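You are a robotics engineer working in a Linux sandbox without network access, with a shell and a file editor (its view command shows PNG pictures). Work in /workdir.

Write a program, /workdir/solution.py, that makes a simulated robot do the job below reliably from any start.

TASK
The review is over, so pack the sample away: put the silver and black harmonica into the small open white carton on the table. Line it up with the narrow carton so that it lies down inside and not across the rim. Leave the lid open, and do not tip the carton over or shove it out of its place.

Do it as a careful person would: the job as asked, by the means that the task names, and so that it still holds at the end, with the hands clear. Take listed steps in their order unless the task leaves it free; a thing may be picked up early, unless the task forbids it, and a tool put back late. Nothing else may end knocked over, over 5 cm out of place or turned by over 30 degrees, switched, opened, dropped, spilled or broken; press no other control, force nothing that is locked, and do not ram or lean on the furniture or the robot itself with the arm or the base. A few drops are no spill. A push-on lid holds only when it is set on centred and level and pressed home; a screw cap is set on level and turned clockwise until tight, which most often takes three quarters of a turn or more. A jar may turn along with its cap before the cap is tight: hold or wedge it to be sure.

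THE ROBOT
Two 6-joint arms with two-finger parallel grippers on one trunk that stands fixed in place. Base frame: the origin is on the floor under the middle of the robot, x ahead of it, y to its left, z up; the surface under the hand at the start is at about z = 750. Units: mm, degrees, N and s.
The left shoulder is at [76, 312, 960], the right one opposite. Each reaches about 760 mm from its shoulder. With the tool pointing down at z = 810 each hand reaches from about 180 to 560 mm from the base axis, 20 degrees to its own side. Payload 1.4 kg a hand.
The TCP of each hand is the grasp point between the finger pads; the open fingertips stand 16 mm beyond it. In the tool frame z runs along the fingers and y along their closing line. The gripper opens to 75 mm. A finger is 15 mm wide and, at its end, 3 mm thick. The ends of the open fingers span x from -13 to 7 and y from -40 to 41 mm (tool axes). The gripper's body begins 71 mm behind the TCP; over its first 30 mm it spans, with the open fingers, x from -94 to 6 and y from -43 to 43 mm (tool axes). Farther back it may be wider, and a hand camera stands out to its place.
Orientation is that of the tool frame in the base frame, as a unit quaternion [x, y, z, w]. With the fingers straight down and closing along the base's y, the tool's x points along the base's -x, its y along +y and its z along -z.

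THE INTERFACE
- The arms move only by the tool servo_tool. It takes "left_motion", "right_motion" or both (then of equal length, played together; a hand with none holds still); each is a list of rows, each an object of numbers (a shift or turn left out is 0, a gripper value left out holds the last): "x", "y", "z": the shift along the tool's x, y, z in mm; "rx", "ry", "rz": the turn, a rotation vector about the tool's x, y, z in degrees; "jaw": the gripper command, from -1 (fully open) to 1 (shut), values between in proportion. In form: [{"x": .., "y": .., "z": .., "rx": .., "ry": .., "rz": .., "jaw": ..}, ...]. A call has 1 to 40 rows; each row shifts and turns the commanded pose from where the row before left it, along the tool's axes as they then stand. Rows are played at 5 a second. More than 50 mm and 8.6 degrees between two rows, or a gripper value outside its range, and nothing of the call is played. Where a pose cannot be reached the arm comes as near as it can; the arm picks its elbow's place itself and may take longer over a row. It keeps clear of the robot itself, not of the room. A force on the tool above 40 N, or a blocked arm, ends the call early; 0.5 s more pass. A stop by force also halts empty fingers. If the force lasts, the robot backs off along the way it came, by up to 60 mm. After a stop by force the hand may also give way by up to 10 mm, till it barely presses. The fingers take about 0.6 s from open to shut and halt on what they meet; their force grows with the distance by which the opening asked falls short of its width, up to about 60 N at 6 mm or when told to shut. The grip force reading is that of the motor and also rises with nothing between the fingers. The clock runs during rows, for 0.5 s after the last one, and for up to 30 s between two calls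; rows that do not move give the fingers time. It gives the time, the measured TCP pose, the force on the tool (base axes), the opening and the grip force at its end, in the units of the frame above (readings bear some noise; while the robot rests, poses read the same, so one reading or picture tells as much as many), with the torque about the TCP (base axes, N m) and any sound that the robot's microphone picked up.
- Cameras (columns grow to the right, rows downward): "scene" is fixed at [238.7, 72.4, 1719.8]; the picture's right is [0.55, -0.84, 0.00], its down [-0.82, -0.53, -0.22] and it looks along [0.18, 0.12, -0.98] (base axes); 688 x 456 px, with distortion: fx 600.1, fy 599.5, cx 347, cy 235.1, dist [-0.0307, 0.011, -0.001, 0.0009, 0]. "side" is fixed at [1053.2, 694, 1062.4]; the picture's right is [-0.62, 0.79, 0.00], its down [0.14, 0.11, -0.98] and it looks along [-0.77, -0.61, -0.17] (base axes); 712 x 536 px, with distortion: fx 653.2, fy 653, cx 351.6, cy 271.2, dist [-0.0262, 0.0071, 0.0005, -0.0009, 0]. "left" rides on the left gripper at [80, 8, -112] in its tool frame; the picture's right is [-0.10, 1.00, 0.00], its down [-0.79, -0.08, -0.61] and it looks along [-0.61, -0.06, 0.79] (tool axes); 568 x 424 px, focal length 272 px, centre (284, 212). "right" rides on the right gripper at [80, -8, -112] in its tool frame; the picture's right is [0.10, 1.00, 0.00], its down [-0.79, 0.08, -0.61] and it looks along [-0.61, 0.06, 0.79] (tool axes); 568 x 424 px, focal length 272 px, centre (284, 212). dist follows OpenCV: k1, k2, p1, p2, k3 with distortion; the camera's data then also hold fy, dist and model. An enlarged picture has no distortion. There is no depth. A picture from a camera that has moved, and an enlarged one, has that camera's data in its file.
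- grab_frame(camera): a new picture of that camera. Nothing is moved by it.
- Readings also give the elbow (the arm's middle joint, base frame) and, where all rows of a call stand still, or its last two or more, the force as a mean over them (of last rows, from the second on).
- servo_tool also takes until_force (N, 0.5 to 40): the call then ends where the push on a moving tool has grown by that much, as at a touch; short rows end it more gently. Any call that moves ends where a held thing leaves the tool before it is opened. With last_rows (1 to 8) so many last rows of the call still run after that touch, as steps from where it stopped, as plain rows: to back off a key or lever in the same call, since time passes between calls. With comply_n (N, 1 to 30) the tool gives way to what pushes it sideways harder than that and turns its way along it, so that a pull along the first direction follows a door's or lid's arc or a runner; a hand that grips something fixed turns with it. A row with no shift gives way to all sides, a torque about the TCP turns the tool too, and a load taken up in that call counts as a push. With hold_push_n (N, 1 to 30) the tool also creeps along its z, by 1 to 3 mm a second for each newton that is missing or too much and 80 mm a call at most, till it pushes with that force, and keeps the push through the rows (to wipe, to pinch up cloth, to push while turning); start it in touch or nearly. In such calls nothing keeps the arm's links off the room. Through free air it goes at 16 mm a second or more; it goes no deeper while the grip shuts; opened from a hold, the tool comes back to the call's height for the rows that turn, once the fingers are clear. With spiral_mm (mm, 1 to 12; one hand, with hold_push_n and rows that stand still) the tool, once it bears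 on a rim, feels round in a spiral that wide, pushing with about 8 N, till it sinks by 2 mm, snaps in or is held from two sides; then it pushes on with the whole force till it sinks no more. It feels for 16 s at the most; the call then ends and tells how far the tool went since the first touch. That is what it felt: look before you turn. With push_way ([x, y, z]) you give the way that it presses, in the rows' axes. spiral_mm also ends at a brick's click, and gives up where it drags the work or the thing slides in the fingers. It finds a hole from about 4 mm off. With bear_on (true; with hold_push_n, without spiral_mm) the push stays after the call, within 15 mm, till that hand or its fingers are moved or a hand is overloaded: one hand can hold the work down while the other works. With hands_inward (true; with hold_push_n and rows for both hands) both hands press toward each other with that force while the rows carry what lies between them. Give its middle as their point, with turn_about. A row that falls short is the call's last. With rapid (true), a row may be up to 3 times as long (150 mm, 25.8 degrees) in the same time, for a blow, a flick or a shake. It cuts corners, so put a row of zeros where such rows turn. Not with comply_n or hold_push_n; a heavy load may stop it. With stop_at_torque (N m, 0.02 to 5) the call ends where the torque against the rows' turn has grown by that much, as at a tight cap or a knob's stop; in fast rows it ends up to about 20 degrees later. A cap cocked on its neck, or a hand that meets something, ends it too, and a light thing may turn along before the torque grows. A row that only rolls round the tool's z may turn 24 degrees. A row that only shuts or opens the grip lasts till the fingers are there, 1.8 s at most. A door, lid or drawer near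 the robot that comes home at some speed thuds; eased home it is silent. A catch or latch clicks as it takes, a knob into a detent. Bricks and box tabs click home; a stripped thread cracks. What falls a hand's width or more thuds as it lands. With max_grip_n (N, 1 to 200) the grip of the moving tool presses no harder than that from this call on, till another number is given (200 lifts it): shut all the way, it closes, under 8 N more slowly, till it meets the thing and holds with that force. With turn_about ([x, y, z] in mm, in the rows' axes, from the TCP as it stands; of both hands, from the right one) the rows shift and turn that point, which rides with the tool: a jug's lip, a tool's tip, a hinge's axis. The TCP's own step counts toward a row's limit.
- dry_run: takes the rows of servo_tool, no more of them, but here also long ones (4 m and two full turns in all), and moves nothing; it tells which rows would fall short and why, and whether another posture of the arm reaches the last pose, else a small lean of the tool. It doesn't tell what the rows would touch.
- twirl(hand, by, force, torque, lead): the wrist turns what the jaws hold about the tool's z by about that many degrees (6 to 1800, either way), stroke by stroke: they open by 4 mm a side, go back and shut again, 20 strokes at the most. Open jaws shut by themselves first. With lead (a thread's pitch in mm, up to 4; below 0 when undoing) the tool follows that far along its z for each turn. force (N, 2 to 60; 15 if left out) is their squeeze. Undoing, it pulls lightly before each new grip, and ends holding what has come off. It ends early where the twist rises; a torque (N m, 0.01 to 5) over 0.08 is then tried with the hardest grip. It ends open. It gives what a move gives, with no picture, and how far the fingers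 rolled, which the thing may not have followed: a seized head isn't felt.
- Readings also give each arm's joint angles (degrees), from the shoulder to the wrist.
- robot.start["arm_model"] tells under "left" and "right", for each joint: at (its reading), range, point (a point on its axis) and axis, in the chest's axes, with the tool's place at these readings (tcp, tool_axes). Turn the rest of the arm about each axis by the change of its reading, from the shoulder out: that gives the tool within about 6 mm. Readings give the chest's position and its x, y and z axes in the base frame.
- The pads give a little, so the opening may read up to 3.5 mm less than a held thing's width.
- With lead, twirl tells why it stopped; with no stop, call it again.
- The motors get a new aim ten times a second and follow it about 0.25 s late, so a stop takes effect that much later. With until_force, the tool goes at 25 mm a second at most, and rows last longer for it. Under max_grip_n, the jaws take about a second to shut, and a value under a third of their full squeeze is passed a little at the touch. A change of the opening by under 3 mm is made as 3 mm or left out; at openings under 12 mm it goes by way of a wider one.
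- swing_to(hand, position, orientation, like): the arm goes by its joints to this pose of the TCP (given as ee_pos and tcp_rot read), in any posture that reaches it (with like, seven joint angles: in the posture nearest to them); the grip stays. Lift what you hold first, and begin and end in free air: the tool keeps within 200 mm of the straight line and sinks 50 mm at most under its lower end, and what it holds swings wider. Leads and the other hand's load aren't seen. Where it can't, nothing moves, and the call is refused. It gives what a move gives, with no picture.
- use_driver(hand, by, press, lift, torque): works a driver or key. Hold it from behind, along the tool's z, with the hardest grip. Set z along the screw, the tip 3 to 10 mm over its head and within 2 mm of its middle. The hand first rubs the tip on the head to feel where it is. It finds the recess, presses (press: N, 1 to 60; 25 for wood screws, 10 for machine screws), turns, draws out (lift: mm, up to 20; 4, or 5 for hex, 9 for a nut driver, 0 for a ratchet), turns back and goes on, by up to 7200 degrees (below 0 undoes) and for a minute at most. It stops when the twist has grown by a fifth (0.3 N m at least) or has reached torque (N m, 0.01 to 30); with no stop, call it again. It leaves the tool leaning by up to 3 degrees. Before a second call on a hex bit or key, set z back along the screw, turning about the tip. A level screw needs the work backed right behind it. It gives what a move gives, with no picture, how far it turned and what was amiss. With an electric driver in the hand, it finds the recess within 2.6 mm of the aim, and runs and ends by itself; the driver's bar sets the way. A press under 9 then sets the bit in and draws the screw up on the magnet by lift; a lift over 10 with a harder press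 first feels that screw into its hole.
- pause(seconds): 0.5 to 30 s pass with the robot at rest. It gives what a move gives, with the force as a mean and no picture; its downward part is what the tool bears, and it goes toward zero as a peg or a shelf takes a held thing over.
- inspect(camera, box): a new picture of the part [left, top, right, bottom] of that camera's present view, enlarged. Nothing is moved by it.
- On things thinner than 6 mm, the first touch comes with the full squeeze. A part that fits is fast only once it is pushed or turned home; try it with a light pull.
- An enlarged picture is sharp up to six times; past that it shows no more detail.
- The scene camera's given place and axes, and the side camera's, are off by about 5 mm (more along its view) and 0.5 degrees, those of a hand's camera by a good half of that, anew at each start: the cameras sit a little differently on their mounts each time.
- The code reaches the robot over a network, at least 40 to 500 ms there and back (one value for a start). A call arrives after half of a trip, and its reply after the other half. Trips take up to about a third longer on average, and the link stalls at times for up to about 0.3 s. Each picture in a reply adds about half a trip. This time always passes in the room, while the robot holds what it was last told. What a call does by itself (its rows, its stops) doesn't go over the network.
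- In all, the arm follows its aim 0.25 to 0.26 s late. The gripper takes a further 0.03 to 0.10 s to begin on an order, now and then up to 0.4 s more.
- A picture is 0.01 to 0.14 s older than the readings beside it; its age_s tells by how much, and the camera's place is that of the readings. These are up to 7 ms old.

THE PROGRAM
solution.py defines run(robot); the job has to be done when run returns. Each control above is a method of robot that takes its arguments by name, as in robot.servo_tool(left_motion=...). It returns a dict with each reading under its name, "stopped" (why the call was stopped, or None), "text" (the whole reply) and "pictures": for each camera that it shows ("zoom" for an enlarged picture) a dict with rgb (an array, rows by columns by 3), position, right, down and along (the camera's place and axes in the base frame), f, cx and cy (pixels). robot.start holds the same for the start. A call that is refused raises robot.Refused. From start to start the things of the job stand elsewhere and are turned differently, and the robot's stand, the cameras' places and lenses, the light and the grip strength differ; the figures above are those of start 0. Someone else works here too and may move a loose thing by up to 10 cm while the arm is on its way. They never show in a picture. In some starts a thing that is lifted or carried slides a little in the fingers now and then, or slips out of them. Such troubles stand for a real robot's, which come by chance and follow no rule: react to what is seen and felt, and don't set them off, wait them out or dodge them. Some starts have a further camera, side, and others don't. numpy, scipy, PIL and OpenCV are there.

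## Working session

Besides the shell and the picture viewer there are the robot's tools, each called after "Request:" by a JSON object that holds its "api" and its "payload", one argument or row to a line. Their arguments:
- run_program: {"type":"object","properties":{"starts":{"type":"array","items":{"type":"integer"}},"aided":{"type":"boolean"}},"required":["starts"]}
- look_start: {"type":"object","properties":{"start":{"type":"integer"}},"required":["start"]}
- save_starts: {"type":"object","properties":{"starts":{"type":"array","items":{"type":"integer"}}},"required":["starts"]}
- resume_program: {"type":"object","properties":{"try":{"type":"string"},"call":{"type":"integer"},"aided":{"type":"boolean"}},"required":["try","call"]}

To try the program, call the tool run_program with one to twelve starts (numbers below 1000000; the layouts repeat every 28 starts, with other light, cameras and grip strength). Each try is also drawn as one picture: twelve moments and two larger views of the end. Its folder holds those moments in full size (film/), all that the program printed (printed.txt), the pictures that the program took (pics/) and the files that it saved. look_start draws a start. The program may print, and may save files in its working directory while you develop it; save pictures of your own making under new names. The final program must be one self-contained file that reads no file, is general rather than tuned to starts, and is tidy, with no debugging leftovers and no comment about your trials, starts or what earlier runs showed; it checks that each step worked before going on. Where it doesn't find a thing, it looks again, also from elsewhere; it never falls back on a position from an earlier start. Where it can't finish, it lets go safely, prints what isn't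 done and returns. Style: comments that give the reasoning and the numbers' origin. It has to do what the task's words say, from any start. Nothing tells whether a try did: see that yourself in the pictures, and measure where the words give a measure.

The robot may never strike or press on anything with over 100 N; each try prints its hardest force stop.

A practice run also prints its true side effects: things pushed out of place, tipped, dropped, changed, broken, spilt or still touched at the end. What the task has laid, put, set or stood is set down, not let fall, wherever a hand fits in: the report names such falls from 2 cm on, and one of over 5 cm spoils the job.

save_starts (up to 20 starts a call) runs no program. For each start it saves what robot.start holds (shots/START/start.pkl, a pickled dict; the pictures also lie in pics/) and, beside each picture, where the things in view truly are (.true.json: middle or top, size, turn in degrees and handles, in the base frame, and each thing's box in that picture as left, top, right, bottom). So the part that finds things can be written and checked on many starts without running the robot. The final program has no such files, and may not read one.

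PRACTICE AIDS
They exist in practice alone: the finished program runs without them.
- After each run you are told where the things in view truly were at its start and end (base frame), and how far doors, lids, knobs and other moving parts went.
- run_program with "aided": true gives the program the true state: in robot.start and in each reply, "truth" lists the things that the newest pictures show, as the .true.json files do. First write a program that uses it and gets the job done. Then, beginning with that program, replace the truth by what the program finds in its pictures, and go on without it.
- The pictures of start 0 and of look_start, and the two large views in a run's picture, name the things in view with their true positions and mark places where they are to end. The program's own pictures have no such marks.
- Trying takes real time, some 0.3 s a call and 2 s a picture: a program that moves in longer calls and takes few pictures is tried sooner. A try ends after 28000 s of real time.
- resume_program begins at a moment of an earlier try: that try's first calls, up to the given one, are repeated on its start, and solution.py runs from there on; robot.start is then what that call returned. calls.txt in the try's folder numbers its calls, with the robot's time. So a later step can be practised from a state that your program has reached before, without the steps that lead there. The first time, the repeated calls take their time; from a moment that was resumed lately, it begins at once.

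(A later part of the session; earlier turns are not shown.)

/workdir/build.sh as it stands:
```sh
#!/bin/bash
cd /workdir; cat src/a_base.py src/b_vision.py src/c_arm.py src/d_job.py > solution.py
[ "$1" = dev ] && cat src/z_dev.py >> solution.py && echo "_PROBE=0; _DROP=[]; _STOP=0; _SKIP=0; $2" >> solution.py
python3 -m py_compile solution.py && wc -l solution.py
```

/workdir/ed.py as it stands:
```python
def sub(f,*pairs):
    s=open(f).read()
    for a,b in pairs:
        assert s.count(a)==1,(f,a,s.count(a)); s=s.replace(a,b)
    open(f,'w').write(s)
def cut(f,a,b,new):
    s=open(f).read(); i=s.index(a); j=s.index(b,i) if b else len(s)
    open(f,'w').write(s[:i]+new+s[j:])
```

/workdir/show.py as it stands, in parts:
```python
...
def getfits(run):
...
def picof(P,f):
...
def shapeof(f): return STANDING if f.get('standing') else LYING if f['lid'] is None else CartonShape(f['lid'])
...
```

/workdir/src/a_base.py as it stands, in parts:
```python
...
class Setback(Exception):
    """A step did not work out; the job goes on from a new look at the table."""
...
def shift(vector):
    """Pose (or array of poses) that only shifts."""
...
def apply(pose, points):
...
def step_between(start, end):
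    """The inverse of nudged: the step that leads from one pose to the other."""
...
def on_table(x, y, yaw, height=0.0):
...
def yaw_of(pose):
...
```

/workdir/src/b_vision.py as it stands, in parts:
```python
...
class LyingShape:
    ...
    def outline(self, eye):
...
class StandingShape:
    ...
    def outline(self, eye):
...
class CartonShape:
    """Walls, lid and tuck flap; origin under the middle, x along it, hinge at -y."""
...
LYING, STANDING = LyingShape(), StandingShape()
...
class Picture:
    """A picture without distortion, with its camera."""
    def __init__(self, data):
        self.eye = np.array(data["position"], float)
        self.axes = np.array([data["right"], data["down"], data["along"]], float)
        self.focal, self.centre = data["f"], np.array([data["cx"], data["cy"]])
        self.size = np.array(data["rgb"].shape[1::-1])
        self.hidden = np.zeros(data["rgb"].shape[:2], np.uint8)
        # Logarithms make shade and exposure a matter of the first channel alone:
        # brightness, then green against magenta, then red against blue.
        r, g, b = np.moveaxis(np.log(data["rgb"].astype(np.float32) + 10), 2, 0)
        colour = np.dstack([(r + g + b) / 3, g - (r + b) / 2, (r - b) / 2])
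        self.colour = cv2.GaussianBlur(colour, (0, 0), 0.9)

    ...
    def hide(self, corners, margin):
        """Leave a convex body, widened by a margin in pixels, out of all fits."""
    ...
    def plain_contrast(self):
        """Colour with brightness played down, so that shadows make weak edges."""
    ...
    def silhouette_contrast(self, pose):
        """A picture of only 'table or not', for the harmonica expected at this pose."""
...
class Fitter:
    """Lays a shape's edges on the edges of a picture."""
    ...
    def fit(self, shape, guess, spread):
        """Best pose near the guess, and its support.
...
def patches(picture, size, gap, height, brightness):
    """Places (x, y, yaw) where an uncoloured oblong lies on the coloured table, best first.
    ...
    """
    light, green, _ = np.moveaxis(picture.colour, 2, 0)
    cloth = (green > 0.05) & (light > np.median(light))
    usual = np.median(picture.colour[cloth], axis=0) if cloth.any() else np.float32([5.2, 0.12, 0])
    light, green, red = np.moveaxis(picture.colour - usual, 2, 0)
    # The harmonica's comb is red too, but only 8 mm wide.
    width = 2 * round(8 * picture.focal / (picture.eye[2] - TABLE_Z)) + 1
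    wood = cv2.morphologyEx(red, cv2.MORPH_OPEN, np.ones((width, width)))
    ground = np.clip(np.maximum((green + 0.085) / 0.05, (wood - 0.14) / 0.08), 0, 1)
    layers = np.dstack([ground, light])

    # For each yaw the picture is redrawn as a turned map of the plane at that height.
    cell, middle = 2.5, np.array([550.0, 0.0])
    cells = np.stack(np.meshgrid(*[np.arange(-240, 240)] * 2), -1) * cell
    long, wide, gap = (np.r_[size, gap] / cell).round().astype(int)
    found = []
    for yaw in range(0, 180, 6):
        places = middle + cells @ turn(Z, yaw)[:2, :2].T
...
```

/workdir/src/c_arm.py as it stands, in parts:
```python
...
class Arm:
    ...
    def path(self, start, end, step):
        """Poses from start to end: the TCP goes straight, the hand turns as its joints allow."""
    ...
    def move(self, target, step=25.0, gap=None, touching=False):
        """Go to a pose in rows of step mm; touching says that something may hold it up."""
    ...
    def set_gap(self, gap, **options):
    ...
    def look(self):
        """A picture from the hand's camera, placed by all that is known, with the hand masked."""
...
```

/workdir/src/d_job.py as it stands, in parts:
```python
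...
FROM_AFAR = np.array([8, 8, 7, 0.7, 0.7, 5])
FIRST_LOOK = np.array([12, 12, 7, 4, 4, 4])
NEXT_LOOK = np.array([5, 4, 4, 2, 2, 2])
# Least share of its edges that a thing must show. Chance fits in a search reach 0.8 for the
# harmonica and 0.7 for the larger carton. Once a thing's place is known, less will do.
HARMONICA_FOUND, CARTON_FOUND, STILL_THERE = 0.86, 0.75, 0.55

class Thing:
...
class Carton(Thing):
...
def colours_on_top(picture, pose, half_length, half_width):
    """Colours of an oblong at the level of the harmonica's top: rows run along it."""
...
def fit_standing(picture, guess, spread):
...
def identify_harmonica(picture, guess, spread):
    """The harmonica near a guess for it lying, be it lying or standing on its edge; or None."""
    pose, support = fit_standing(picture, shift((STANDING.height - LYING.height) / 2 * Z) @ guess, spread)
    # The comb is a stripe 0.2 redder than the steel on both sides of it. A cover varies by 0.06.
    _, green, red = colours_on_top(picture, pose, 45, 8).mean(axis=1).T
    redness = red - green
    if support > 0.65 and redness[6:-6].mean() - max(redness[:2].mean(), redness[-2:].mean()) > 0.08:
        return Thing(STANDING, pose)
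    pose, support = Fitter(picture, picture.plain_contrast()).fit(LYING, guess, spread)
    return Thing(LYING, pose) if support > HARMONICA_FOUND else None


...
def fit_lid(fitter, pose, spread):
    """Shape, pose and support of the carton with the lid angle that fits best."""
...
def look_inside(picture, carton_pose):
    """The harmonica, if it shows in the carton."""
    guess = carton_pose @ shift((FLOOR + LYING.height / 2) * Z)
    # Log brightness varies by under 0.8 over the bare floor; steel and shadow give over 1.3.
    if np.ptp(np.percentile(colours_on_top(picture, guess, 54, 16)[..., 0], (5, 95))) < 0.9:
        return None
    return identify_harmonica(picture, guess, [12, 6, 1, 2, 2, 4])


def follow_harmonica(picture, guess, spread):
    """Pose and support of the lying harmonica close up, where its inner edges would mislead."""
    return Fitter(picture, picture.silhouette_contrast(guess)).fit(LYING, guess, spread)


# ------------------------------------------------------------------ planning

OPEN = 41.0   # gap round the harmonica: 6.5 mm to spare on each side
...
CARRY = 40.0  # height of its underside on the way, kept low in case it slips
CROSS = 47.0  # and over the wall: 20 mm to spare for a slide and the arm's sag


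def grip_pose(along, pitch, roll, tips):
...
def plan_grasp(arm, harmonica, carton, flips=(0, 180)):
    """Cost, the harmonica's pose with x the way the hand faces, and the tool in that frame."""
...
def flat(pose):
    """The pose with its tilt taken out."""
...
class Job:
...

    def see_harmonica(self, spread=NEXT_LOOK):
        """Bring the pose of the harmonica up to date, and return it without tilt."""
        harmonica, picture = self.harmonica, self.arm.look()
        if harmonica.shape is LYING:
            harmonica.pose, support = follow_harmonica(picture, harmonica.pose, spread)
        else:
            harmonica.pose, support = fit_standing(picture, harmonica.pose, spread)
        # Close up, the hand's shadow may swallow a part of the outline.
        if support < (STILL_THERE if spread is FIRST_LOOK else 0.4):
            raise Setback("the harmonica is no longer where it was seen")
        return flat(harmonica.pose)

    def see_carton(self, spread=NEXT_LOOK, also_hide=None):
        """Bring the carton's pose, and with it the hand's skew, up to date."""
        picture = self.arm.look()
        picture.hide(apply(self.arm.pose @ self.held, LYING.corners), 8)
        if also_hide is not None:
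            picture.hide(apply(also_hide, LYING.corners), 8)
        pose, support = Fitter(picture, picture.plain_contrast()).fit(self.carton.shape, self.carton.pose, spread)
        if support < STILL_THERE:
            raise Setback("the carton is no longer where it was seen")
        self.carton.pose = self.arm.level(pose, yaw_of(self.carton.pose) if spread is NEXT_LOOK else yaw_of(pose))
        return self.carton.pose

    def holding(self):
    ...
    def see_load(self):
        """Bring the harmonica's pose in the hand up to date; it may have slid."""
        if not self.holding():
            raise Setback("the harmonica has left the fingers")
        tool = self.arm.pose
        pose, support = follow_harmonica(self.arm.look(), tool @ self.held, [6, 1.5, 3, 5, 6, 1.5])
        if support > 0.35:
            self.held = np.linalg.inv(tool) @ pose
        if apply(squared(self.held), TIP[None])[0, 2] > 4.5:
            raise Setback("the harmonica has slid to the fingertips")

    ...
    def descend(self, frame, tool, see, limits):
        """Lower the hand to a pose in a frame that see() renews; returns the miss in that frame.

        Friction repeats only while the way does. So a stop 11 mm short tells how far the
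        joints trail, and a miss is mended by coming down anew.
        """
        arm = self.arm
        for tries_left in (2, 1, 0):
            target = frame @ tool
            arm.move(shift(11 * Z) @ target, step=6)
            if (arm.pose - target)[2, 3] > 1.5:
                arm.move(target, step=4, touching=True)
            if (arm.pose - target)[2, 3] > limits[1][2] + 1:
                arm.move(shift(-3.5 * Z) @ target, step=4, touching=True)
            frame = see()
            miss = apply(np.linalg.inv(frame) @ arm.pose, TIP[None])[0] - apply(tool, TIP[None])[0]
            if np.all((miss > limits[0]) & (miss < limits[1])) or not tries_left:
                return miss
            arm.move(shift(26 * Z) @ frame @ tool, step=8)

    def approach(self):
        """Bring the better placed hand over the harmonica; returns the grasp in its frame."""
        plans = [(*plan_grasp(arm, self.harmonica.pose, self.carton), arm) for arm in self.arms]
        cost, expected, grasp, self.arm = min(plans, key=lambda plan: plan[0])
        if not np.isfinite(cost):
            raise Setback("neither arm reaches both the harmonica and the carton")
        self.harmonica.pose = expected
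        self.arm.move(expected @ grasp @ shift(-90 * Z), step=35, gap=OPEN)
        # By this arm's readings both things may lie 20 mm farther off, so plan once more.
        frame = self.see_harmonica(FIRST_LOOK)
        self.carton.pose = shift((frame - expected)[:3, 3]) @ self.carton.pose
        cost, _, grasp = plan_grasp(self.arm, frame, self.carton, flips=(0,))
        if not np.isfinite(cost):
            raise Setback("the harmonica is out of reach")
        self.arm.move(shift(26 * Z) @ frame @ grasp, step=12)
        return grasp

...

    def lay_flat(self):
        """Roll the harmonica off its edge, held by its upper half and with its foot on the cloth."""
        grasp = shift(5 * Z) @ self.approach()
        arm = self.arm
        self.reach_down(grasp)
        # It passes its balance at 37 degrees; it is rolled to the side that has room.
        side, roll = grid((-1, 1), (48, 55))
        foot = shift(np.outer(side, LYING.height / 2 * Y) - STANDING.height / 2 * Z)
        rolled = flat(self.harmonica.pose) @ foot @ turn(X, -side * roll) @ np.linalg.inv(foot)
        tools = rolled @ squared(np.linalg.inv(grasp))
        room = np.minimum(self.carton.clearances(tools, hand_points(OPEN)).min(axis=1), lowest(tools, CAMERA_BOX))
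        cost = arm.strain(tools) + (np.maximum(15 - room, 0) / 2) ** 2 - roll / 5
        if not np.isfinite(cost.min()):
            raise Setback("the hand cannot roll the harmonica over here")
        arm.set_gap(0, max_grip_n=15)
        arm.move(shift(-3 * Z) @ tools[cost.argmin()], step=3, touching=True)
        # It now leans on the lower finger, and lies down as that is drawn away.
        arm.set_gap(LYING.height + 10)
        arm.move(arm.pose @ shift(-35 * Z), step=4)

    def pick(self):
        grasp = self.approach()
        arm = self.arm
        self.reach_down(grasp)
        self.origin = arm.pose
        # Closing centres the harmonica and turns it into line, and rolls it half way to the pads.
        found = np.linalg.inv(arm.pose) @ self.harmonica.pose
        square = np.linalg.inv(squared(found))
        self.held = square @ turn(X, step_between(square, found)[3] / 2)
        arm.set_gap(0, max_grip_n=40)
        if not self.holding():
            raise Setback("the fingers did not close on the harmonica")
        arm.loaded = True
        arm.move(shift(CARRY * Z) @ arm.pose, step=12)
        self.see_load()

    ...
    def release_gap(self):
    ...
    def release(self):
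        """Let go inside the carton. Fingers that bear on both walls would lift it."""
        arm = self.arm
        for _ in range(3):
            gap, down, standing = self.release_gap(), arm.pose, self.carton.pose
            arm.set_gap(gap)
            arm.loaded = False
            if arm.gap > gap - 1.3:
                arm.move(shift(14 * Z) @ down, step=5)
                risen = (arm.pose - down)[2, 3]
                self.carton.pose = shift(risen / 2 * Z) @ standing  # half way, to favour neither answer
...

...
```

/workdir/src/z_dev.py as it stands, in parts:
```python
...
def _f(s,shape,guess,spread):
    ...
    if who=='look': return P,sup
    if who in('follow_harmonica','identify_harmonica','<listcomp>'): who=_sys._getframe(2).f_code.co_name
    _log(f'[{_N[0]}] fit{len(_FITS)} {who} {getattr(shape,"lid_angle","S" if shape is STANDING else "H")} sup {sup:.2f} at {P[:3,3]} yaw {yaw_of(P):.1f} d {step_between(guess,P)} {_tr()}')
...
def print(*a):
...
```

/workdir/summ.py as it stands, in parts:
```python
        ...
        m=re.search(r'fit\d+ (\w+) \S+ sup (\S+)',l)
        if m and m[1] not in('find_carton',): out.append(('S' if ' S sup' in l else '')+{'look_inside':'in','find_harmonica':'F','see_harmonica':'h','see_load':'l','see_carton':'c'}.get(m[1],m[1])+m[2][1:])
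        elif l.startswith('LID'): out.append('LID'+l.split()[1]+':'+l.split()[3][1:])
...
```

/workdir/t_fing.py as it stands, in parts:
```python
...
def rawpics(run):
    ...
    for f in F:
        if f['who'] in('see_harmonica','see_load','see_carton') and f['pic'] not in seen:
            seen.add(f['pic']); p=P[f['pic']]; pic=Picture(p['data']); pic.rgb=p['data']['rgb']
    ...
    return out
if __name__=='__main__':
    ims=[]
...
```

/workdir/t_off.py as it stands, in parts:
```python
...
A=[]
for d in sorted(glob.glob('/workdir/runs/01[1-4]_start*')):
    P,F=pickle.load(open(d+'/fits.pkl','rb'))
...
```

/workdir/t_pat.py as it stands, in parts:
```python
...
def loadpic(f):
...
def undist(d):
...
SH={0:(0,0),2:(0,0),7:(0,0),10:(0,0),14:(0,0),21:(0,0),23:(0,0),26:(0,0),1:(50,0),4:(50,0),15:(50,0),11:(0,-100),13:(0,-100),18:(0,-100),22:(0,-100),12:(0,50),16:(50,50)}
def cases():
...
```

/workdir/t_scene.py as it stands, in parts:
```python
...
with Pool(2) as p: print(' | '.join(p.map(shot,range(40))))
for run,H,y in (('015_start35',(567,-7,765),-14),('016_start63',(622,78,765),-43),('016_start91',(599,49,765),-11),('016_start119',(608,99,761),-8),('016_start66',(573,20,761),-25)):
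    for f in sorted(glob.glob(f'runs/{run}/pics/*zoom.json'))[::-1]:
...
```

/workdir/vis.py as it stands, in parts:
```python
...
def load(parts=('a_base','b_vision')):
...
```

```bash
cd /workdir && python3 - <<'E'
from ed import *
sub('src/b_vision.py',
('''    ground = np.clip(np.maximum((green + 0.085) / 0.05, (wood - 0.14) / 0.08), 0, 1)
''','''    # Its covers mirror some green, but they are then far darker than cloth that is as green.
    green = green + 0.04 * np.minimum(light, 0)
    ground = np.clip(np.maximum((green + 0.085) / 0.05, (wood - 0.14) / 0.08), 0, 1)
'''))
E
python3 t_pat.py; cat > t_pat2.py <<'E'
from t_pat import *
def rank(l,P,r=35):
    for i,q in enumerate(l):
        if np.hypot(q[0]-P[0],q[1]-P[1])<r: return i
    return 'MISS'
def car(c):
    name,s,f=c; dx,dy=SH.get(s%28,(0,-50)); p=Picture(undist(loadpic(f)))
    return name,rank(patches(p,(140,88),8,35,(-0.8,0.4)),(542+dx,-70+dy))
with Pool(3) as P: print('carton',[r for r in P.map(car,list(cases())) if r[1]!=0])
for run,H in (('015_start35',(567,-7,765)),('016_start63',(622,78,765)),('016_start91',(599,49,765)),('016_start119',(608,99,761)),('016_start66',(573,20,761)),('020_start35',(600,89,765))):
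    for f in sorted(glob.glob(f'runs/{run}/pics/*zoom.png'))[::-1]:
        d=loadpic(f)
        if d['position'][2]<1400 or d['f']>800: continue
        p=Picture(d); p.hide(apply(on_table(550,-53,-26),CartonShape(140).points),0)
        print(run,rank(patches(p,(97,17),12,14,(-1.8,0.1)),H),end='; '); break
E
python3 t_pat2.py
```

```text
[]
64 light [-0.99 -0.98 -0.97 -0.97 -0.53 -0.53] green [-0.13 -0.13 -0.08 -0.08 -0.08 -0.06]
carton [('s10', 'MISS'), ('s17', 1), ('s23', 1)]
015_start35 0; 016_start63 0; 016_start91 0; 016_start119 0; 016_start66 0; 020_start35 0; 
```

View /workdir/shots/10/pics/000_scene.png

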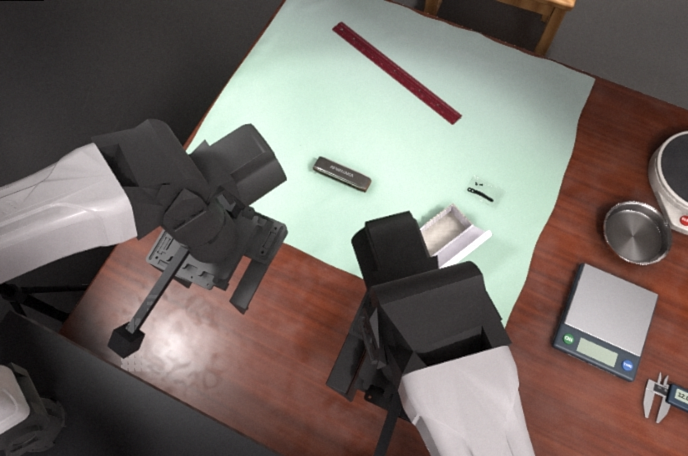

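```bash
cd /workdir && cat > t_first.py <<'E'
from t_fing import *
# first looks: compare the fit with where the second look put the harmonica
def firsts():
    for d in sorted(glob.glob('/workdir/runs/01[1-4]_start*')+glob.glob('/workdir/runs/02[1-9]_start*')+glob.glob('/workdir/runs/03*_start*')):
        run=os.path.basename(d)
        try: P,F=getfits(run)
        except Exception: continue
        for i,f in enumerate(F[:-1]):
            if f['who']=='see_harmonica' and f['spread'][0]==12 and F[i+1]['who']=='see_harmonica' and F[i+1]['sup']>0.8: yield run,i,picof(P,f),f,F[i+1]
if __name__=='__main__':
    ims=[];lab=[]
    for run,i,pic,f,g in firsts():
        a=follow_harmonica(pic,f['guess'],FIRST_LOOK); b=Fitter(pic,pic.plain_contrast()).fit(LYING,f['guess'],FIRST_LOOK)
        print(run[4:].replace('start',''),f'sil {a[1]:.2f}',step_between(g['pose'],a[0])[:3].round(0),f'plain {b[1]:.2f}',step_between(g['pose'],b[0])[:3].round(0),end=' | ')
E
python3 t_first.py | sed -E 's/\. / /g; s/\.\]/]/g; s/ +/ /g; s/\[ /[/g'
```

```text
12 sil 0.96 [-2 -4 -1] plain 1.00 [-4 -4 2] | 13 sil 0.84 [3 0 -1] plain 0.98 [-1 1 1] | 16 sil 0.87 [-2 -0 -3] plain 0.98 [-4 -1 -1] | 16 sil 0.96 [0 2 -2] plain 0.99 [-0 1 -1] | 2 sil 0.98 [3 2 1] plain 0.99 [0 2 4] | 4 sil 0.82 [4 3 -1] plain 0.97 [12 3 1] | 4 sil 0.85 [-2 3 -2] plain 0.96 [11 3 1] | 5 sil 0.86 [-7 -0 -4] plain 0.99 [10 -0 -2] | 7 sil 0.97 [1 3 -1] plain 0.99 [-1 3 2] | 100 sil 0.78 [-5 0 -3] plain 0.98 [-6 -1 -2] | 100 sil 0.72 [-7 -1 -3] plain 0.96 [-6 -1 -3] | 101 sil 0.85 [-7 -1 -3] plain 0.98 [-6 -1 -0] | 102 sil 0.83 [-7 0 -1] plain 0.99 [5 0 3] | 103 sil 0.85 [2 -0 -0] plain 0.95 [9 0 3] | 104 sil 0.83 [-3 -1 -3] plain 0.97 [-16 -0 -2] | 105 sil 0.95 [-3 -0 -2] plain 0.99 [-5 -0 1] | 106 sil 0.79 [-3 1 2] plain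 0.97 [-9 1 3] | 107 sil 0.98 [3 -0 -2] plain 0.97 [-1 -1 2] | 108 sil 0.86 [-5 -4 2] plain 1.00 [6 -4 7] | 109 sil 0.86 [-2 -3 -3] plain 0.95 [-5 -3 -0] | 110 sil 0.97 [2 2 -1] plain 0.99 [-2 2 1] | 111 sil 0.84 [-4 6 -6] plain 0.94 [-8 6 -3] | 35 sil 0.98 [6 3 -3] plain 1.00 [3 3 -0] | 35 sil 0.99 [1 -1 -4] plain 0.98 [-0 -2 -3] | 107 sil 0.96 [3 -0 -2] plain 0.99 [-1 -1 2] | 113 sil 0.86 [-1 -2 3] plain 1.00 [-5 -3 6] | 200 sil 0.84 [3 2 -1] plain 0.97 [11 3 1] | 201 sil 0.85 [-2 1 -0] plain 0.95 [-14 0 2] | 201 sil 0.77 [-5 0 -1] plain 0.96 [5 2 4] | 207 sil 0.76 [-2 -0 0] plain 1.00 [-2 0 0] | 208 sil 0.76 [-3 -5 1] plain 0.99 [-2 -5 1] | 211 sil 0.76 [-2 2 -2] plain 0.96 [-2 1 -2] | 211 sil 0.66 [-4 1 -2] plain 0.95 [-2 2 -2] | 212 sil 0.59 [-10 -1 -3] plain 0.95 [-2 -0 -3] | 214 sil 0.71 [-5 -1 -1] plain 1.00 [-6 -1 -1] | 218 sil 0.94 [1 -4 -1] plain 0.98 [-3 -3 1] | 
```

```bash
cd /workdir && cat > t_first2.py <<'E'
from t_first import *
from multiprocessing import Pool
L=list(firsts())
def one(k):
    run,i,pic,f,g=L[k]; rng=np.random.default_rng(k); out=[]
    for n in range(9):
        r=0 if n==0 else rng.uniform(15,100); a=rng.uniform(0,6.28) if n>2 else np.radians(yaw_of(f['guess']))+np.pi*n+rng.normal()*0.15
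        guess=shift([r*np.cos(a),r*np.sin(a),0])@f['guess']
        p,s=follow_harmonica(pic,guess,FIRST_LOOK); q,t=Fitter(pic,pic.plain_contrast()).fit(LYING,p,NEXT_LOOK)
        e=step_between(g['pose'],p); out.append((r,s,t,abs(e[0]),abs(e[1]),abs(e[5])))
    return out
with Pool(3) as P: A=np.array(sum(P.map(one,range(len(L))),[]))
np.set_printoptions(precision=2)
good=(A[:,3]<14)&(A[:,4]<8)&(A[:,5]<8)
print('unmoved',np.sort(A[A[:,0]==0,1])[:4],np.sort(A[A[:,0]==0,2])[:4])
print('good',good.sum(),'bad',(~good).sum(),'bad passing now',((~good)&(A[:,1]>0.55)).sum(),'bad passing either',((~good)&((A[:,1]>0.7)|(A[:,2]>0.86))).sum(),'both',((~good)&(A[:,1]>0.4)&(A[:,2]>0.86)).sum())
B=A[~good]; print(B[np.argsort(-B[:,2])[:10]])
for lo,hi in((15,30),(30,45),(45,60),(60,100)): k=(A[:,0]>=lo)&(A[:,0]<hi); print(lo,good[k].mean().round(2))
E
python3 t_first2.py
```

```text
unmoved [0.59 0.66 0.71 0.72] [0.9  0.92 0.93 0.93]
good 155 bad 169 bad passing now 57 bad passing either 48 both 47
[[52.17  0.6   1.   14.88  4.7   0.68]
 [62.93  0.73  0.99 31.54  4.21  0.64]
 [60.74  0.92  0.99 16.29  2.73  0.2 ]
 [87.54  0.39  0.98  5.71 24.05  0.01]
 [61.61  0.78  0.98 28.22  4.58  0.29]
 [46.28  0.8   0.98 22.63  0.38  0.49]
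 [33.53  0.98  0.98 14.92  2.3   0.55]
 [39.29  0.77  0.97 29.79  4.44  0.98]
 [40.37  0.74  0.97 14.88  4.57  3.1 ]
 [53.55  0.94  0.97 15.39  3.16  0.25]]
15 0.96
30 0.59
45 0.55
60 0.07
```

```bash
cd /workdir && python3 - <<'E'
from ed import *
sub('t_first2.py',("p,s=follow_harmonica(pic,guess,FIRST_LOOK); q,t",
"""p,s=follow_harmonica(pic,guess,FIRST_LOOK)
        if np.linalg.norm((p-guess)[:3,3])>TH:
            ray=p[:3,3]-pic.eye; g2=shift(ray*(guess-p)[2,3]/ray[2])@flat(p); p,s=follow_harmonica(pic,g2,FIRST_LOOK)
        q,t"""),("L=list(firsts())","L=list(firsts()); TH=float(sys.argv[1])"),
("print('good'","print('unmoved err',np.sqrt((A[A[:,0]==0,3:]**2).mean(0)),A[A[:,0]==0,3:].max(0)); print('good lost',(good&~((A[:,1]>0.4)&(A[:,2]>0.86))).sum()); print('good'"),("[:10]","[:7]"))
E
python3 t_first2.py 0
```

```text
unmoved [0.6  0.71 0.71 0.72] [0.9  0.91 0.93 0.93]
unmoved err [5.25 2.55 0.51] [12.25  5.79  1.7 ]
good lost 0
good 243 bad 81 bad passing now 16 bad passing either 7 both 7
[[75.59  0.76  0.98 36.46  5.79  0.36]
 [97.81  0.77  0.97 34.89  5.06  1.06]
 [71.89  0.66  0.96 15.02  5.76  1.36]
 [77.56  0.67  0.95 21.45  0.84  2.13]
 [46.83  0.86  0.95 24.88  2.99  0.34]
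 [77.58  0.81  0.89 19.26  3.78  0.38]
 [63.66  0.69  0.87 30.18  0.84  0.12]]
15 1.0
30 1.0
45 0.94
60 0.42
```

```bash
cd /workdir && cat > t_first3.py <<'E'
from t_fing import *
from multiprocessing import Pool
L=[]; S=[]
for d in sorted(glob.glob('/workdir/runs/014_start*')+glob.glob('/workdir/runs/02[1-9]_start*')):
    P,F=getfits(os.path.basename(d))
    c=[f for f in F if f['who']=='see_carton']; S+=[(f['sup'],f['spread'][0]) for f in c]
    L+=[(picof(P,f),f) for f in c[:2] if f['sup']>0.8]
S=np.array(S); np.set_printoptions(precision=2); print('natural',np.sort(S[S[:,1]==12,0])[:5],np.sort(S[S[:,1]<12,0])[:8])
def one(k):
    pic,f=L[k]; rng=np.random.default_rng(k); out=[]; Fi=Fitter(pic,pic.plain_contrast())
    for n in range(7):
        r=rng.uniform(15,100); a=rng.uniform(0,6.28) if n>1 else np.radians(yaw_of(f['guess']))+np.pi*n+rng.normal()*0.1
        guess=shift([r*np.cos(a),r*np.sin(a),0])@f['guess']
        p,s=Fi.fit(shapeof(f),guess,f['spread']); e=step_between(f['pose'],p); out.append((f['spread'][0],r,s,abs(e[0]),abs(e[1]),abs(e[2]),abs(e[5])))
    return out
with Pool(3) as P: A=np.array(sum(P.map(one,range(len(L))),[]))
for sp in (12,5):
    B=A[A[:,0]==sp]; good=(B[:,3]<8)&(B[:,4]<4)&(B[:,5]<6)
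    print(sp,[ (lo,float(good[(B[:,1]>=lo)&(B[:,1]<hi)].mean().round(2))) for lo,hi in((15,30),(30,45),(45,60),(60,100))],'bad',(~good).sum(),[int((B[~good,2]>t).sum()) for t in(.55,.65,.7,.75,.8)]); C=B[~good]; print(C[np.argsort(-C[:,2])[:5],1:])
E
python3 t_first3.py
```

```text
natural [0.83 0.84 0.85 0.86 0.86] [0.83 0.84 0.84 0.84 0.85 0.85 0.85 0.85]
12 [(15, 1.0), (30, 0.92), (45, 0.32), (60, 0.09)] bad 97 [68, 32, 15, 10, 2]
[[ 48.91   0.84  15.84   3.68   3.06   1.82]
 [ 52.24   0.84  16.6    4.1    3.4    1.56]
 [ 92.13   0.79 116.98   6.06   1.85   4.97]
 [ 87.41   0.78 106.06  11.62   4.19   2.16]
 [ 66.1    0.77  10.13   0.91   0.75   2.16]]
5 [(15, 0.77), (30, 0.0), (45, 0.0), (60, 0.0)] bad 124 [47, 27, 14, 6, 5]
[[24.6   0.89 15.77  0.64  0.94  1.99]
 [38.28  0.87 36.99  0.08  0.01  0.34]
 [25.71  0.83 24.64  1.    1.    0.95]
 [32.18  0.82 27.6   0.44  0.07  0.25]
 [26.55  0.8  29.57  0.14  0.06  0.05]]
```

```bash
cd /workdir && python3 - <<'E'
from ed import *
cut('src/d_job.py','def follow_harmonica','# ------------------------------------------------------------------ planning','''def follow_harmonica(picture, shape, guess, spread):
    """Pose and support of the harmonica close up, where its inner edges would mislead."""
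    if shape is STANDING:
        return fit_standing(picture, guess, spread)
    return Fitter(picture, picture.silhouette_contrast(guess)).fit(LYING, guess, spread)


''')
cut('src/d_job.py','    def see_harmonica','    def see_carton','''    def spot_harmonica(self):
        """Find the harmonica with the hand's camera, even if it has been moved by a few cm."""
        harmonica, picture = self.harmonica, self.arm.look()
        guess = harmonica.pose
        for _ in range(3):
            pose, support = follow_harmonica(picture, harmonica.shape, guess, FIRST_LOOK)
            if np.linalg.norm((pose - guess)[:3, 3]) < 18:
                break
            # A fit far from its guess is drawn along the line of sight: back to the table's height.
            ray = pose[:3, 3] - picture.eye
            guess = shift(ray * (guess - pose)[2, 3] / ray[2]) @ flat(pose)
        if support < STILL_THERE and not identify_harmonica(picture, pose, NEXT_LOOK):
            raise Setback("the harmonica is no longer where it was seen")
        harmonica.pose = pose
        return flat(pose)

    def see_harmonica(self):
        """Bring the pose of the harmonica up to date, and return it without tilt."""
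        harmonica = self.harmonica
        harmonica.pose, support = follow_harmonica(self.arm.look(), harmonica.shape, harmonica.pose, NEXT_LOOK)
        if support < IN_SHADE:
            raise Setback("the harmonica is no longer where it was seen")
        return flat(harmonica.pose)

''')
sub('src/d_job.py',
('''# harmonica and 0.7 for the larger carton. Once a thing's place is known, less will do.
HARMONICA_FOUND, CARTON_FOUND, STILL_THERE = 0.86, 0.75, 0.55''','''# harmonica and 0.7 for the larger carton. Once a thing's place is known, less will do, and
# right under the hand its shadow may swallow half of the harmonica's outline.
HARMONICA_FOUND, CARTON_FOUND, STILL_THERE, IN_SHADE = 0.86, 0.75, 0.7, 0.38'''),
('follow_harmonica(self.arm.look(), tool @ self.held, [6, 1.5, 3, 5, 6, 1.5])\n        if support > 0.35:','follow_harmonica(self.arm.look(), LYING, tool @ self.held, [6, 1.5, 3, 5, 6, 1.5])\n        if support > IN_SHADE:'),
('''        frame = self.see_harmonica(FIRST_LOOK)
        self.carton.pose = shift((frame - expected)[:3, 3]) @ self.carton.pose
        cost, _, grasp = plan_grasp(self.arm, frame, self.carton, flips=(0,))''','''        frame = self.spot_harmonica()
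        carton = Carton(self.carton.shape, shift(np.clip((frame - expected)[:3, 3], -20, 20)) @ self.carton.pose)
        cost, _, grasp = plan_grasp(self.arm, frame, carton, flips=(0,))'''),
('''        for _ in range(3):
            gap, down, standing = self.release_gap(), arm.pose, self.carton.pose
            arm.set_gap(gap)
            arm.loaded = False
            if arm.gap > gap - 1.3:
                arm.move(shift(14 * Z) @ down, step=5)
''','''        for tries_left in (2, 1, 0):
            gap, down, standing = self.release_gap(), arm.pose, self.carton.pose
            arm.set_gap(gap)
            arm.loaded = False
            # The jaws end up to 2 mm short where a finger meets a wall, be it only one of them.
            if arm.gap > gap - (1.3 if tries_left else 2.2):
                arm.move(shift(17 * Z) @ down, step=5)
'''))
sub('src/z_dev.py',("if who in('follow_harmonica','identify_harmonica','<listcomp>'): who=_sys._getframe(2).f_code.co_name",
"k=1\n    while who in('follow_harmonica','identify_harmonica','<listcomp>','fit_standing'): k+=1; who=_sys._getframe(k).f_code.co_name"))
sub('summ.py',("'see_harmonica':'h'","'see_harmonica':'h','spot_harmonica':'H'"))
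E
./build.sh dev "_SKIP=2"
```

```text
1254 solution.py
```

Request:
{"api": "run_program", "payload": {
  "starts": [0],
  "aided": true
}}

```text
start 0: the program ran to its end; ended at 148 s after 72 calls; force stops 0; side effects: none; picture: runs/023_start0/film.png
truly, at the start (base frame, mm): harmonica middle [600.0, 130.0, 761.0], turned -90.0 degrees; carton middle [550.0, -53.0, 765.0], turned -26.0 degrees; video light middle [171.0, 779.0, 879.0], turned -90.0 degrees; small carton lid middle [530.0, -93.0, 797.0], turned to 140.0 degrees (shut 0.0, open 150.0); scale power button middle [494.0, -304.0, 768.0], slid to -0.0 (shut 0.0, open 2.0); tare button middle [494.0, -396.0, 768.0], slid to -0.0 (shut 0.0, open 2.0); digital scale middle [550.0, -350.0, 760.0], turned -90.0 degrees; pocket clip middle [673.0, -98.0, 752.0], turned -94.0 degrees; zip bag middle [680.0, -103.0, 754.0], its own corners [[665.0, -69.0, 752.0], [657.0, -131.0, 754.0], [697.0, -135.0, 755.0], [703.0, -73.0, 755.0]], 100% lying open
truly, at the end (base frame, mm): harmonica middle [553.0, -54.0, 763.0], turned -26.0 degrees; carton middle [551.0, -53.0, 765.0], turned -26.0 degrees; scale power button middle [494.0, -304.0, 768.0], slid to -0.0 (shut 0.0, open 2.0); tare button middle [494.0, -396.0, 768.0], slid to -0.0 (shut 0.0, open 2.0); calliper slider middle [483.0, -494.0, 757.0], slid to 12.0 (shut 0.0, open 145.0); video light middle [171.0, 779.0, 879.0], turned -90.0 degrees; digital scale middle [550.0, -350.0, 760.0], turned -90.0 degrees; digital calliper middle [474.0, -551.0, 754.0], turned -90.0 degrees; small carton lid middle [531.0, -93.0, 797.0], turned to 140.1 degrees (shut 0.0, open 150.0)
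truly, parts that move: small carton lid turns from 0 (shut) to 150 (open) degrees: 140 at the start, 140 to 140.1 on the way, 140.1 at the end; scale power button slides from 0 (shut) to 2 (open) mm: -0 at the start, -0 to -0 on the way, -0 at the end; tare button slides from 0 (shut) to 2 (open) mm: -0 at the start, -0 to -0 on the way, -0 at the end; calliper slider slides from 0 (shut) to 145 (open) mm: 12 at the start, 12 to 12 on the way, 12 at the end
The harmonica lies in the carton.
```

```bash
cd /workdir && python3 summ.py 023 && grep -E "views|LID" runs/023_start0/log.txt | sed -E 's/ rot .*//' | cut -c1-120; tail -1 solution.py
```

```text
0 LID145:.96 SF.61 F.39 SF.79 F.49 SF.59 F.60 SF.25 F.37 SF.37 F.67 SF.33 F.73 SF.08 F.08 SF.39 F.59 SF.61 F.92 L2.2(p35 r12) H.41 H.61 SH.31 H.87 L1.8(p35 r9) h.87 h.65 h.71 h.64 miss[-0.2 -0.6 -3.3] g0.0>27.4 l.69 l.42 c.92 c.87 c.87 c.88 miss[2.1 0.4 -0.3] g31.1>31.7 REL room 32.4 [2.1 0.6 21. ] c.86 LID145:.15 LID145:.97 SF.38 F.08 SF.66 F.45 SF.47 F.25 SF.28 F.51 SF.46 F.63 SF.08 F.09 SF.81 L0.8(p35 r0) SH.76 SH.77 L0.8(p35 r0) Sh.67 Sh.50 miss[0.3 -1.8 1. ] g0.0>0.0 g31.0>30.7 LID140:.17 LID145:.97 Sin.71 in.92 => The harmonica lies in th
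[5] t8 views left to [387.7  70.7 969.9] short 0 miss [-2.2  1.1 -1. ]
LID 145 sup 0.96 at [540.8 -74.3 749.8] yaw -33.3
[8] t19 views left to [458.5 265.2 969.9] short 0 miss [ 2.8  1.1 -4.9]
[11] t29 views right to [387.7 -70.5 969.9] short 0 miss [ 4.4  3.4 -3.7]
[49] t91 views left to [387.7  70.7 969.9] short 0 miss [-0.7  1.3 -2.7]
LID 145 sup 0.15 at [374.3 -44.4 754.9] yaw 8.9
LID 145 sup 0.97 at [532.8 -87.5 748.4] yaw -32.5
[52] t104 views left to [458.5 265.2 969.9] short 0 miss [ 3.6  1.4 -0.8]
[70] t144 views left to [387.7  70.7 969.9] short 0 miss [-0.6  0.9 -2.3]
LID 140 sup 0.17 at [378.2 -45.3 754.4] yaw 8.3
LID 145 sup 0.97 at [533.8 -87.7 747.4] yaw -33.1
_PROBE=0; _DROP=[]; _STOP=0; _SKIP=0; _SKIP=2
```

```bash
cd /workdir && grep -n -E "find_harmonica S sup 0.(79|81|66)|spot_harmonica S sup 0.7|look_inside|LID 145 sup 0.97" runs/023_start0/log.txt | sed -E 's/ d \[.*//' | cut -c1-120; python3 - <<'E'
import pickle
P,F=pickle.load(open('/workdir/runs/023_start0/fits.pkl','rb'))
ids=[i for i,f in enumerate(F) if f['standing'] and f['sup']>0.75][:3]
c=[i for i,f in enumerate(F) if f['who']=='find_carton'][8]
import subprocess; subprocess.run(['python3','show.py','023_start0:'+','.join(f'{i}f' for i in ids+[c])],cwd='/workdir'); print(ids,c)
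E
```

```text
12:[7] fit6 find_harmonica S sup 0.79 at [ 400.1 -570.4  764.6] yaw 78.9
87:LID 145 sup 0.97 at [532.8 -87.5 748.4] yaw -32.5
90:[51] fit47 find_harmonica S sup 0.66 at [ 397.  -613.8  763.7] yaw 101.4
102:[54] fit57 find_harmonica S sup 0.81 at [514.9 382.9 763.6] yaw -5.7
106:[56] fit58 spot_harmonica S sup 0.76 at [516.9 404.1 764.3] yaw -6.0
107:[56] fit59 spot_harmonica S sup 0.77 at [517.6 404.3 763.8] yaw -5.9
132:LID 145 sup 0.97 at [533.8 -87.7 747.4] yaw -33.1
133:[72] fit70 look_inside S sup 0.71 at [545.5 -71.7 761.9] yaw -34.6
134:[72] fit71 look_inside H sup 0.92 at [534.9 -88.  760. ] yaw -32.9
[6, 57, 58] 41
```

View /workdir/pics/m0.png

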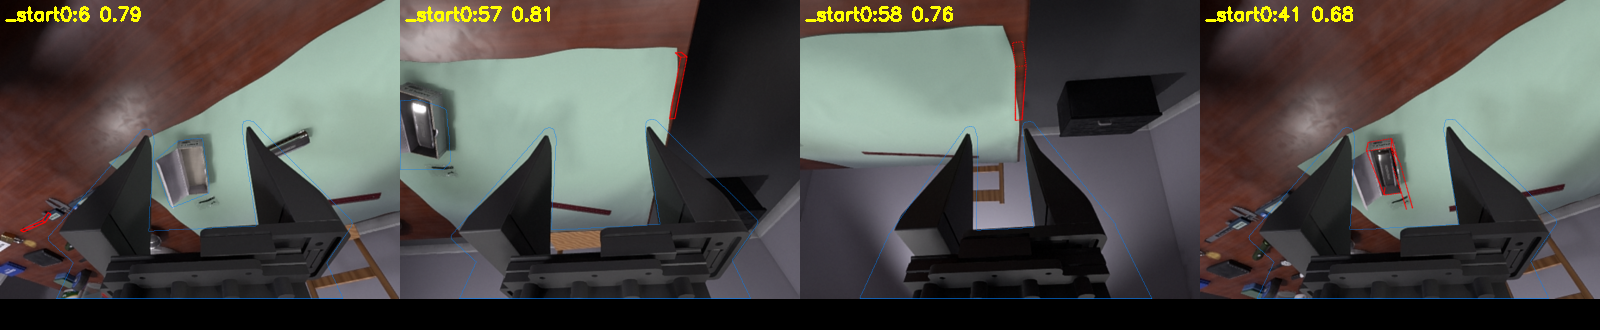

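```bash
cd /workdir && cat > t_in.py <<'E'
from t_fing import *
from multiprocessing import Pool
def one(d):
    run=os.path.basename(d); out=[]; st=[]
    try: P,F=getfits(run)
    except Exception: return [],[]
    seen=set()
    for i,f in enumerate(F):
        if f['who']=='find_carton' and f['pic'] not in seen:
            seen.add(f['pic']); fs=[g for g in F if g['pic']==f['pic'] and g['who']=='find_carton']; b=max(fs,key=lambda g:g['sup'])
            if b['sup']<0.75: continue
            pic=picof(P,b); pic.hidden[:]=0 if pic.eye[2]>1400 else pic.hidden
            shape,pose,sup=fit_lid(Fitter(pic,pic.plain_contrast()),b['pose'],FROM_AFAR/2)
            g=pose@shift((FLOOR+LYING.height/2)*Z); w=colours_on_top(pic,g,54,16)[...,0]; lo,hi=np.percentile(w,(5,95))
            rim=np.percentile(colours_on_top(pic,g,70,25)[...,0],95)
            p,s=Fitter(pic,pic.plain_contrast()).fit(LYING,g,[12,6,1,2,2,4])
            out.append((run,i,'fix' if pic.eye[2]>1400 else 'other',hi-lo,rim-lo,s))
        if f.get('standing') and f['sup']>0.65:
            pic=picof(P,f); _,green,red=np.moveaxis(colours_on_top(pic,f['pose'],100,8),2,0); r=red-green
            mid=r[6:-6,55:-55].mean(); st.append((run,i,f['sup'],mid-max(r[:2,55:-55].mean(),r[-2:,55:-55].mean()),mid-max(r[6:-6,:16].mean(),r[6:-6,-16:].mean())))
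    return out,st
with Pool(3) as p: R=p.map(one,sorted(glob.glob('/workdir/runs/01[3-8]_start*')+glob.glob('/workdir/runs/02*_start*')))
O=sum([r[0] for r in R],[]); S=sum([r[1] for r in R],[])
pickle.dump((O,S),open('t_in.pkl','wb'))
E_=[o for o in O if o[3]<1.0]; I=[o for o in O if o[3]>=1.0]
f=lambda o:f'{o[0][1:3]}_{o[0][9:]}:{o[1]} {o[2][0]} {o[3]:.2f} {o[4]:.2f} s{o[5]:.2f}'
print(len(E_),'low spread; highest rim:',[f(o) for o in sorted(E_,key=lambda o:-o[4])[:6]]); print(' highest sup:',[f(o) for o in sorted(E_,key=lambda o:-o[5])[:6]])
print(len(I),'high spread; lowest:',[f(o) for o in sorted(I,key=lambda o:o[4])[:5]])
print('standing',[f'{s[0][1:3]}_{s[0][9:]}:{s[1]} {s[2]:.2f} {s[3]:.2f} {s[4]:.2f}' for s in S if s[3]>0.05 and not s[0].startswith('020')])
E
python3 t_in.py
```

```text
70 low spread; highest rim: ['23_0:62 o 0.95 1.05 s0.91', '23_0:37 o 0.92 1.04 s0.90', '16_38:11 f 0.85 0.98 s0.80', '22_208:0 f 0.65 0.68 s0.53', '16_63:0 f 0.67 0.66 s0.56', '23_0:0 o 0.64 0.64 s0.84']
 highest sup: ['23_0:62 o 0.95 1.05 s0.91', '23_0:37 o 0.92 1.04 s0.90', '23_0:0 o 0.64 0.64 s0.84', '16_38:11 f 0.85 0.98 s0.80', '14_101:0 f 0.62 0.61 s0.61', '16_66:11 f 0.59 0.58 s0.61']
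28 high spread; lowest: ['22_208:17 f 1.15 1.18 s0.96', '22_207:16 f 1.12 1.25 s0.97', '22_212:24 f 1.27 1.26 s0.98', '22_211:25 f 1.57 1.33 s0.97', '14_106:18 f 1.54 1.33 s0.97']
standing ['17_35:16 0.79 0.20 0.36', '17_35:24 0.93 0.13 -0.22', '17_35:25 0.80 0.22 0.44', '17_35:32 0.79 0.20 0.37', '17_35:40 0.93 0.13 -0.21', '17_35:41 0.80 0.21 0.44', '17_35:48 0.79 0.19 0.36', '17_35:57 0.79 0.22 0.44', '17_35:64 0.80 0.20 0.36', '17_35:73 0.78 0.23 0.44', '17_35:80 0.80 0.20 0.36', '17_35:87 0.95 0.13 -0.21', '17_35:88 0.80 0.22 0.44', '18_35:18 0.91 0.17 0.32', '18_35:19 0.86 0.28 0.45', '18_35:20 0.85 0.28 0.41', '18_35:25 0.90 0.16 0.30', '18_35:26 0.88 0.30 0.48', '21_35:16 0.89 0.23 0.38', '21_35:17 0.91 0.35 0.52', '21_35:18 0.85 0.27 0.45', '21_35:19 0.77 0.23 0.38', '23_0:57 0.81 0.44 0.11', '23_0:58 0.76 0.34 -0.16', '23_0:59 0.77 0.35 -0.16', '23_0:60 0.67 0.17 -0.35']
```

```bash
cd /workdir && grep -E "fit(16|24|25|40|87) " runs/017_start35/log.txt | sed -E 's/ d \[[^]]*\]//' | cut -c1-170; python3 show.py 017_start35:24f,24,25f && echo ok
```

```text
[26] fit16 find_harmonica S sup 0.79 at [564.6 -12.7 764. ] yaw 156.7 H[566.0, -8.0, 765.0]y-23.0t90 C[537.0, -77.0, 765.0]y-24.0t0
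[31] fit24 find_harmonica S sup 0.93 at [554.  -21.6 754. ] yaw 157.1 H[566.0, -8.0, 765.0]y-23.0t90 C[537.0, -77.0, 765.0]y-24.0t0
[33] fit25 see_harmonica S sup 0.80 at [573.9   9.1 772.7] yaw -23.4 H[566.0, -8.0, 765.0]y-23.0t90 C[537.0, -77.0, 765.0]y-24.0t0
[45] fit40 find_harmonica S sup 0.93 at [553.7 -21.2 754. ] yaw 157.1 H[566.0, -8.0, 765.0]y-23.0t90 C[537.0, -77.0, 765.0]y-24.0t0
[90] fit87 find_harmonica S sup 0.95 at [556.  -17.1 754.4] yaw 155.1 H[568.0, -5.0, 765.0]y-24.0t90 C[537.0, -77.0, 765.0]y-24.0t0
ok
```

View /workdir/pics/m0.png

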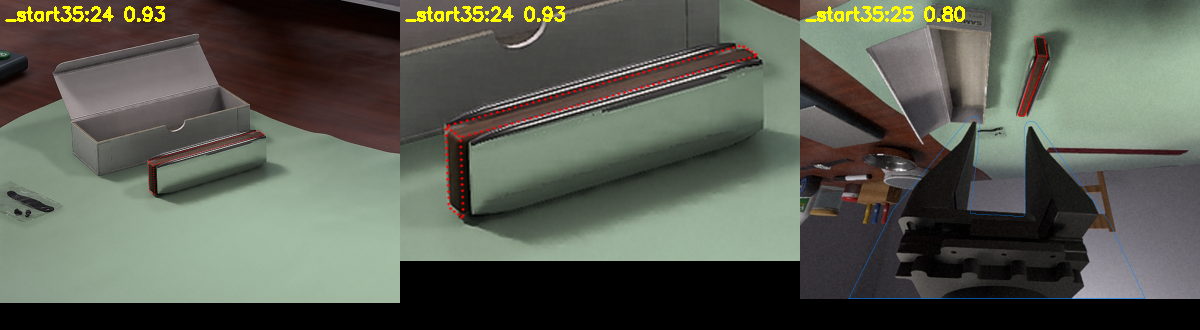

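```bash
cd /workdir && python3 - <<'E'
from ed import *
cut('src/d_job.py','    # The comb is a stripe 0.2 redder','    pose, support = Fitter(picture, picture.plain_contrast()).fit(LYING','''    # The comb is a stripe 0.2 redder than the steel on both sides of it; a cover varies by 0.06.
    # Unlike a strip of bare wood it also ends, and is 0.3 redder than what lies beyond.
    _, green, red = np.moveaxis(colours_on_top(picture, pose, 100, 8), 2, 0)
    across, along = (red - green)[:, 55:-55].mean(axis=1), (red - green)[6:-6].mean(axis=0)
    comb, sides, ends = across[6:-6].mean(), [across[:2], across[-2:]], [along[:16], along[-16:]]
    if support > 0.65 and comb > np.mean(sides, axis=1).max() + 0.08 and comb > np.mean(ends, axis=1).max() + 0.2:
        return Thing(STANDING, pose)
''')
sub('src/d_job.py',
('''    # Log brightness varies by under 0.8 over the bare floor; steel and shadow give over 1.3.
    if np.ptp(np.percentile(colours_on_top(picture, guess, 54, 16)[..., 0], (5, 95))) < 0.9:''',
'''    # Log brightness varies by under 0.7 over the bare floor; steel and shadow give 0.85 and more.
    if np.ptp(np.percentile(colours_on_top(picture, guess, 54, 16)[..., 0], (5, 95))) < 0.78:'''),
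('''        arm.set_gap(0, max_grip_n=15)
        arm.move(shift(-3 * Z) @ tools[cost.argmin()], step=3, touching=True)
        # It now leans on the lower finger, and lies down as that is drawn away.
        arm.set_gap(LYING.height + 10)
        arm.move(arm.pose @ shift(-35 * Z), step=4)
''','''        self.grip(LIGHT_GRIP)
        try:
            arm.move(shift(-3 * Z) @ tools[cost.argmin()], step=3, touching=True)
        finally:
            arm.set_gap(LYING.height + 10)
        # It now leans on the lower finger, and lies down as that is drawn away.
        arm.move(arm.pose @ shift(-35 * Z), step=4)
'''),
('''        arm.set_gap(0, max_grip_n=40)
        if not self.holding():
            raise Setback("the fingers did not close on the harmonica")
        arm.loaded = True
''','''        self.grip(FIRM_GRIP)
        arm.loaded = True
'''),
('''            arm.set_gap(0, max_grip_n=15)
            arm.loaded = True
''','''            arm.set_gap(0, max_grip_n=LIGHT_GRIP)
            arm.loaded = True
'''),
('''    def lay_flat(self):''','''    def grip(self, force):
        self.arm.set_gap(0, max_grip_n=force)
        if not self.holding():
            self.arm.set_gap(OPEN)
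            raise Setback("the fingers did not close on the harmonica")

    def lay_flat(self):'''),
('''CROSS = 47.0  # and over the wall: 20 mm to spare for a slide and the arm's sag
''','''CROSS = 47.0  # and over the wall: 20 mm to spare for a slide and the arm's sag
FIRM_GRIP, LIGHT_GRIP = 40, 15  # N; firm against its turning on the way, light where it rests on something
'''))
E
sed -i "s/f\['who'\]=='see_harmonica' and f\['spread'\]\[0\]==12/f['who'] in('see_harmonica','spot_harmonica') and f['spread'][0]==12/" t_first.py
cat > t_id.py <<'E'
from t_fing import *
for run,ids in (('021_start35',(16,17)),('018_start35',(18,25)),('023_start0',(57,58)),('017_start35',(16,))):
    P,F=getfits(run)
    for i in ids:
        f=F[i]; r=identify_harmonica(picof(P,f),shift(-3.25*Z)@f['guess'],f['spread']); print(run,i,None if r is None else type(r.shape).__name__,end='; ')
P,F=getfits('016_start38'); f=max([g for g in F if g['pic']==F[11]['pic'] and g['who']=='find_carton'],key=lambda g:g['sup']); pic=picof(P,f)
_,pose,_=fit_lid(Fitter(pic,pic.plain_contrast()),f['pose'],FROM_AFAR/2); r=look_inside(pic,pose); print('on edge inside:',r and type(r.shape).__name__)
E
python3 t_id.py; ./build.sh dev "_DROP=[15,25,30,35,42]"
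```

```text
021_start35 16 StandingShape; 021_start35 17 StandingShape; 018_start35 18 StandingShape; 018_start35 25 StandingShape; 023_start0 57 None; 023_start0 58 None; 017_start35 16 StandingShape; on edge inside: StandingShape
1263 solution.py
```

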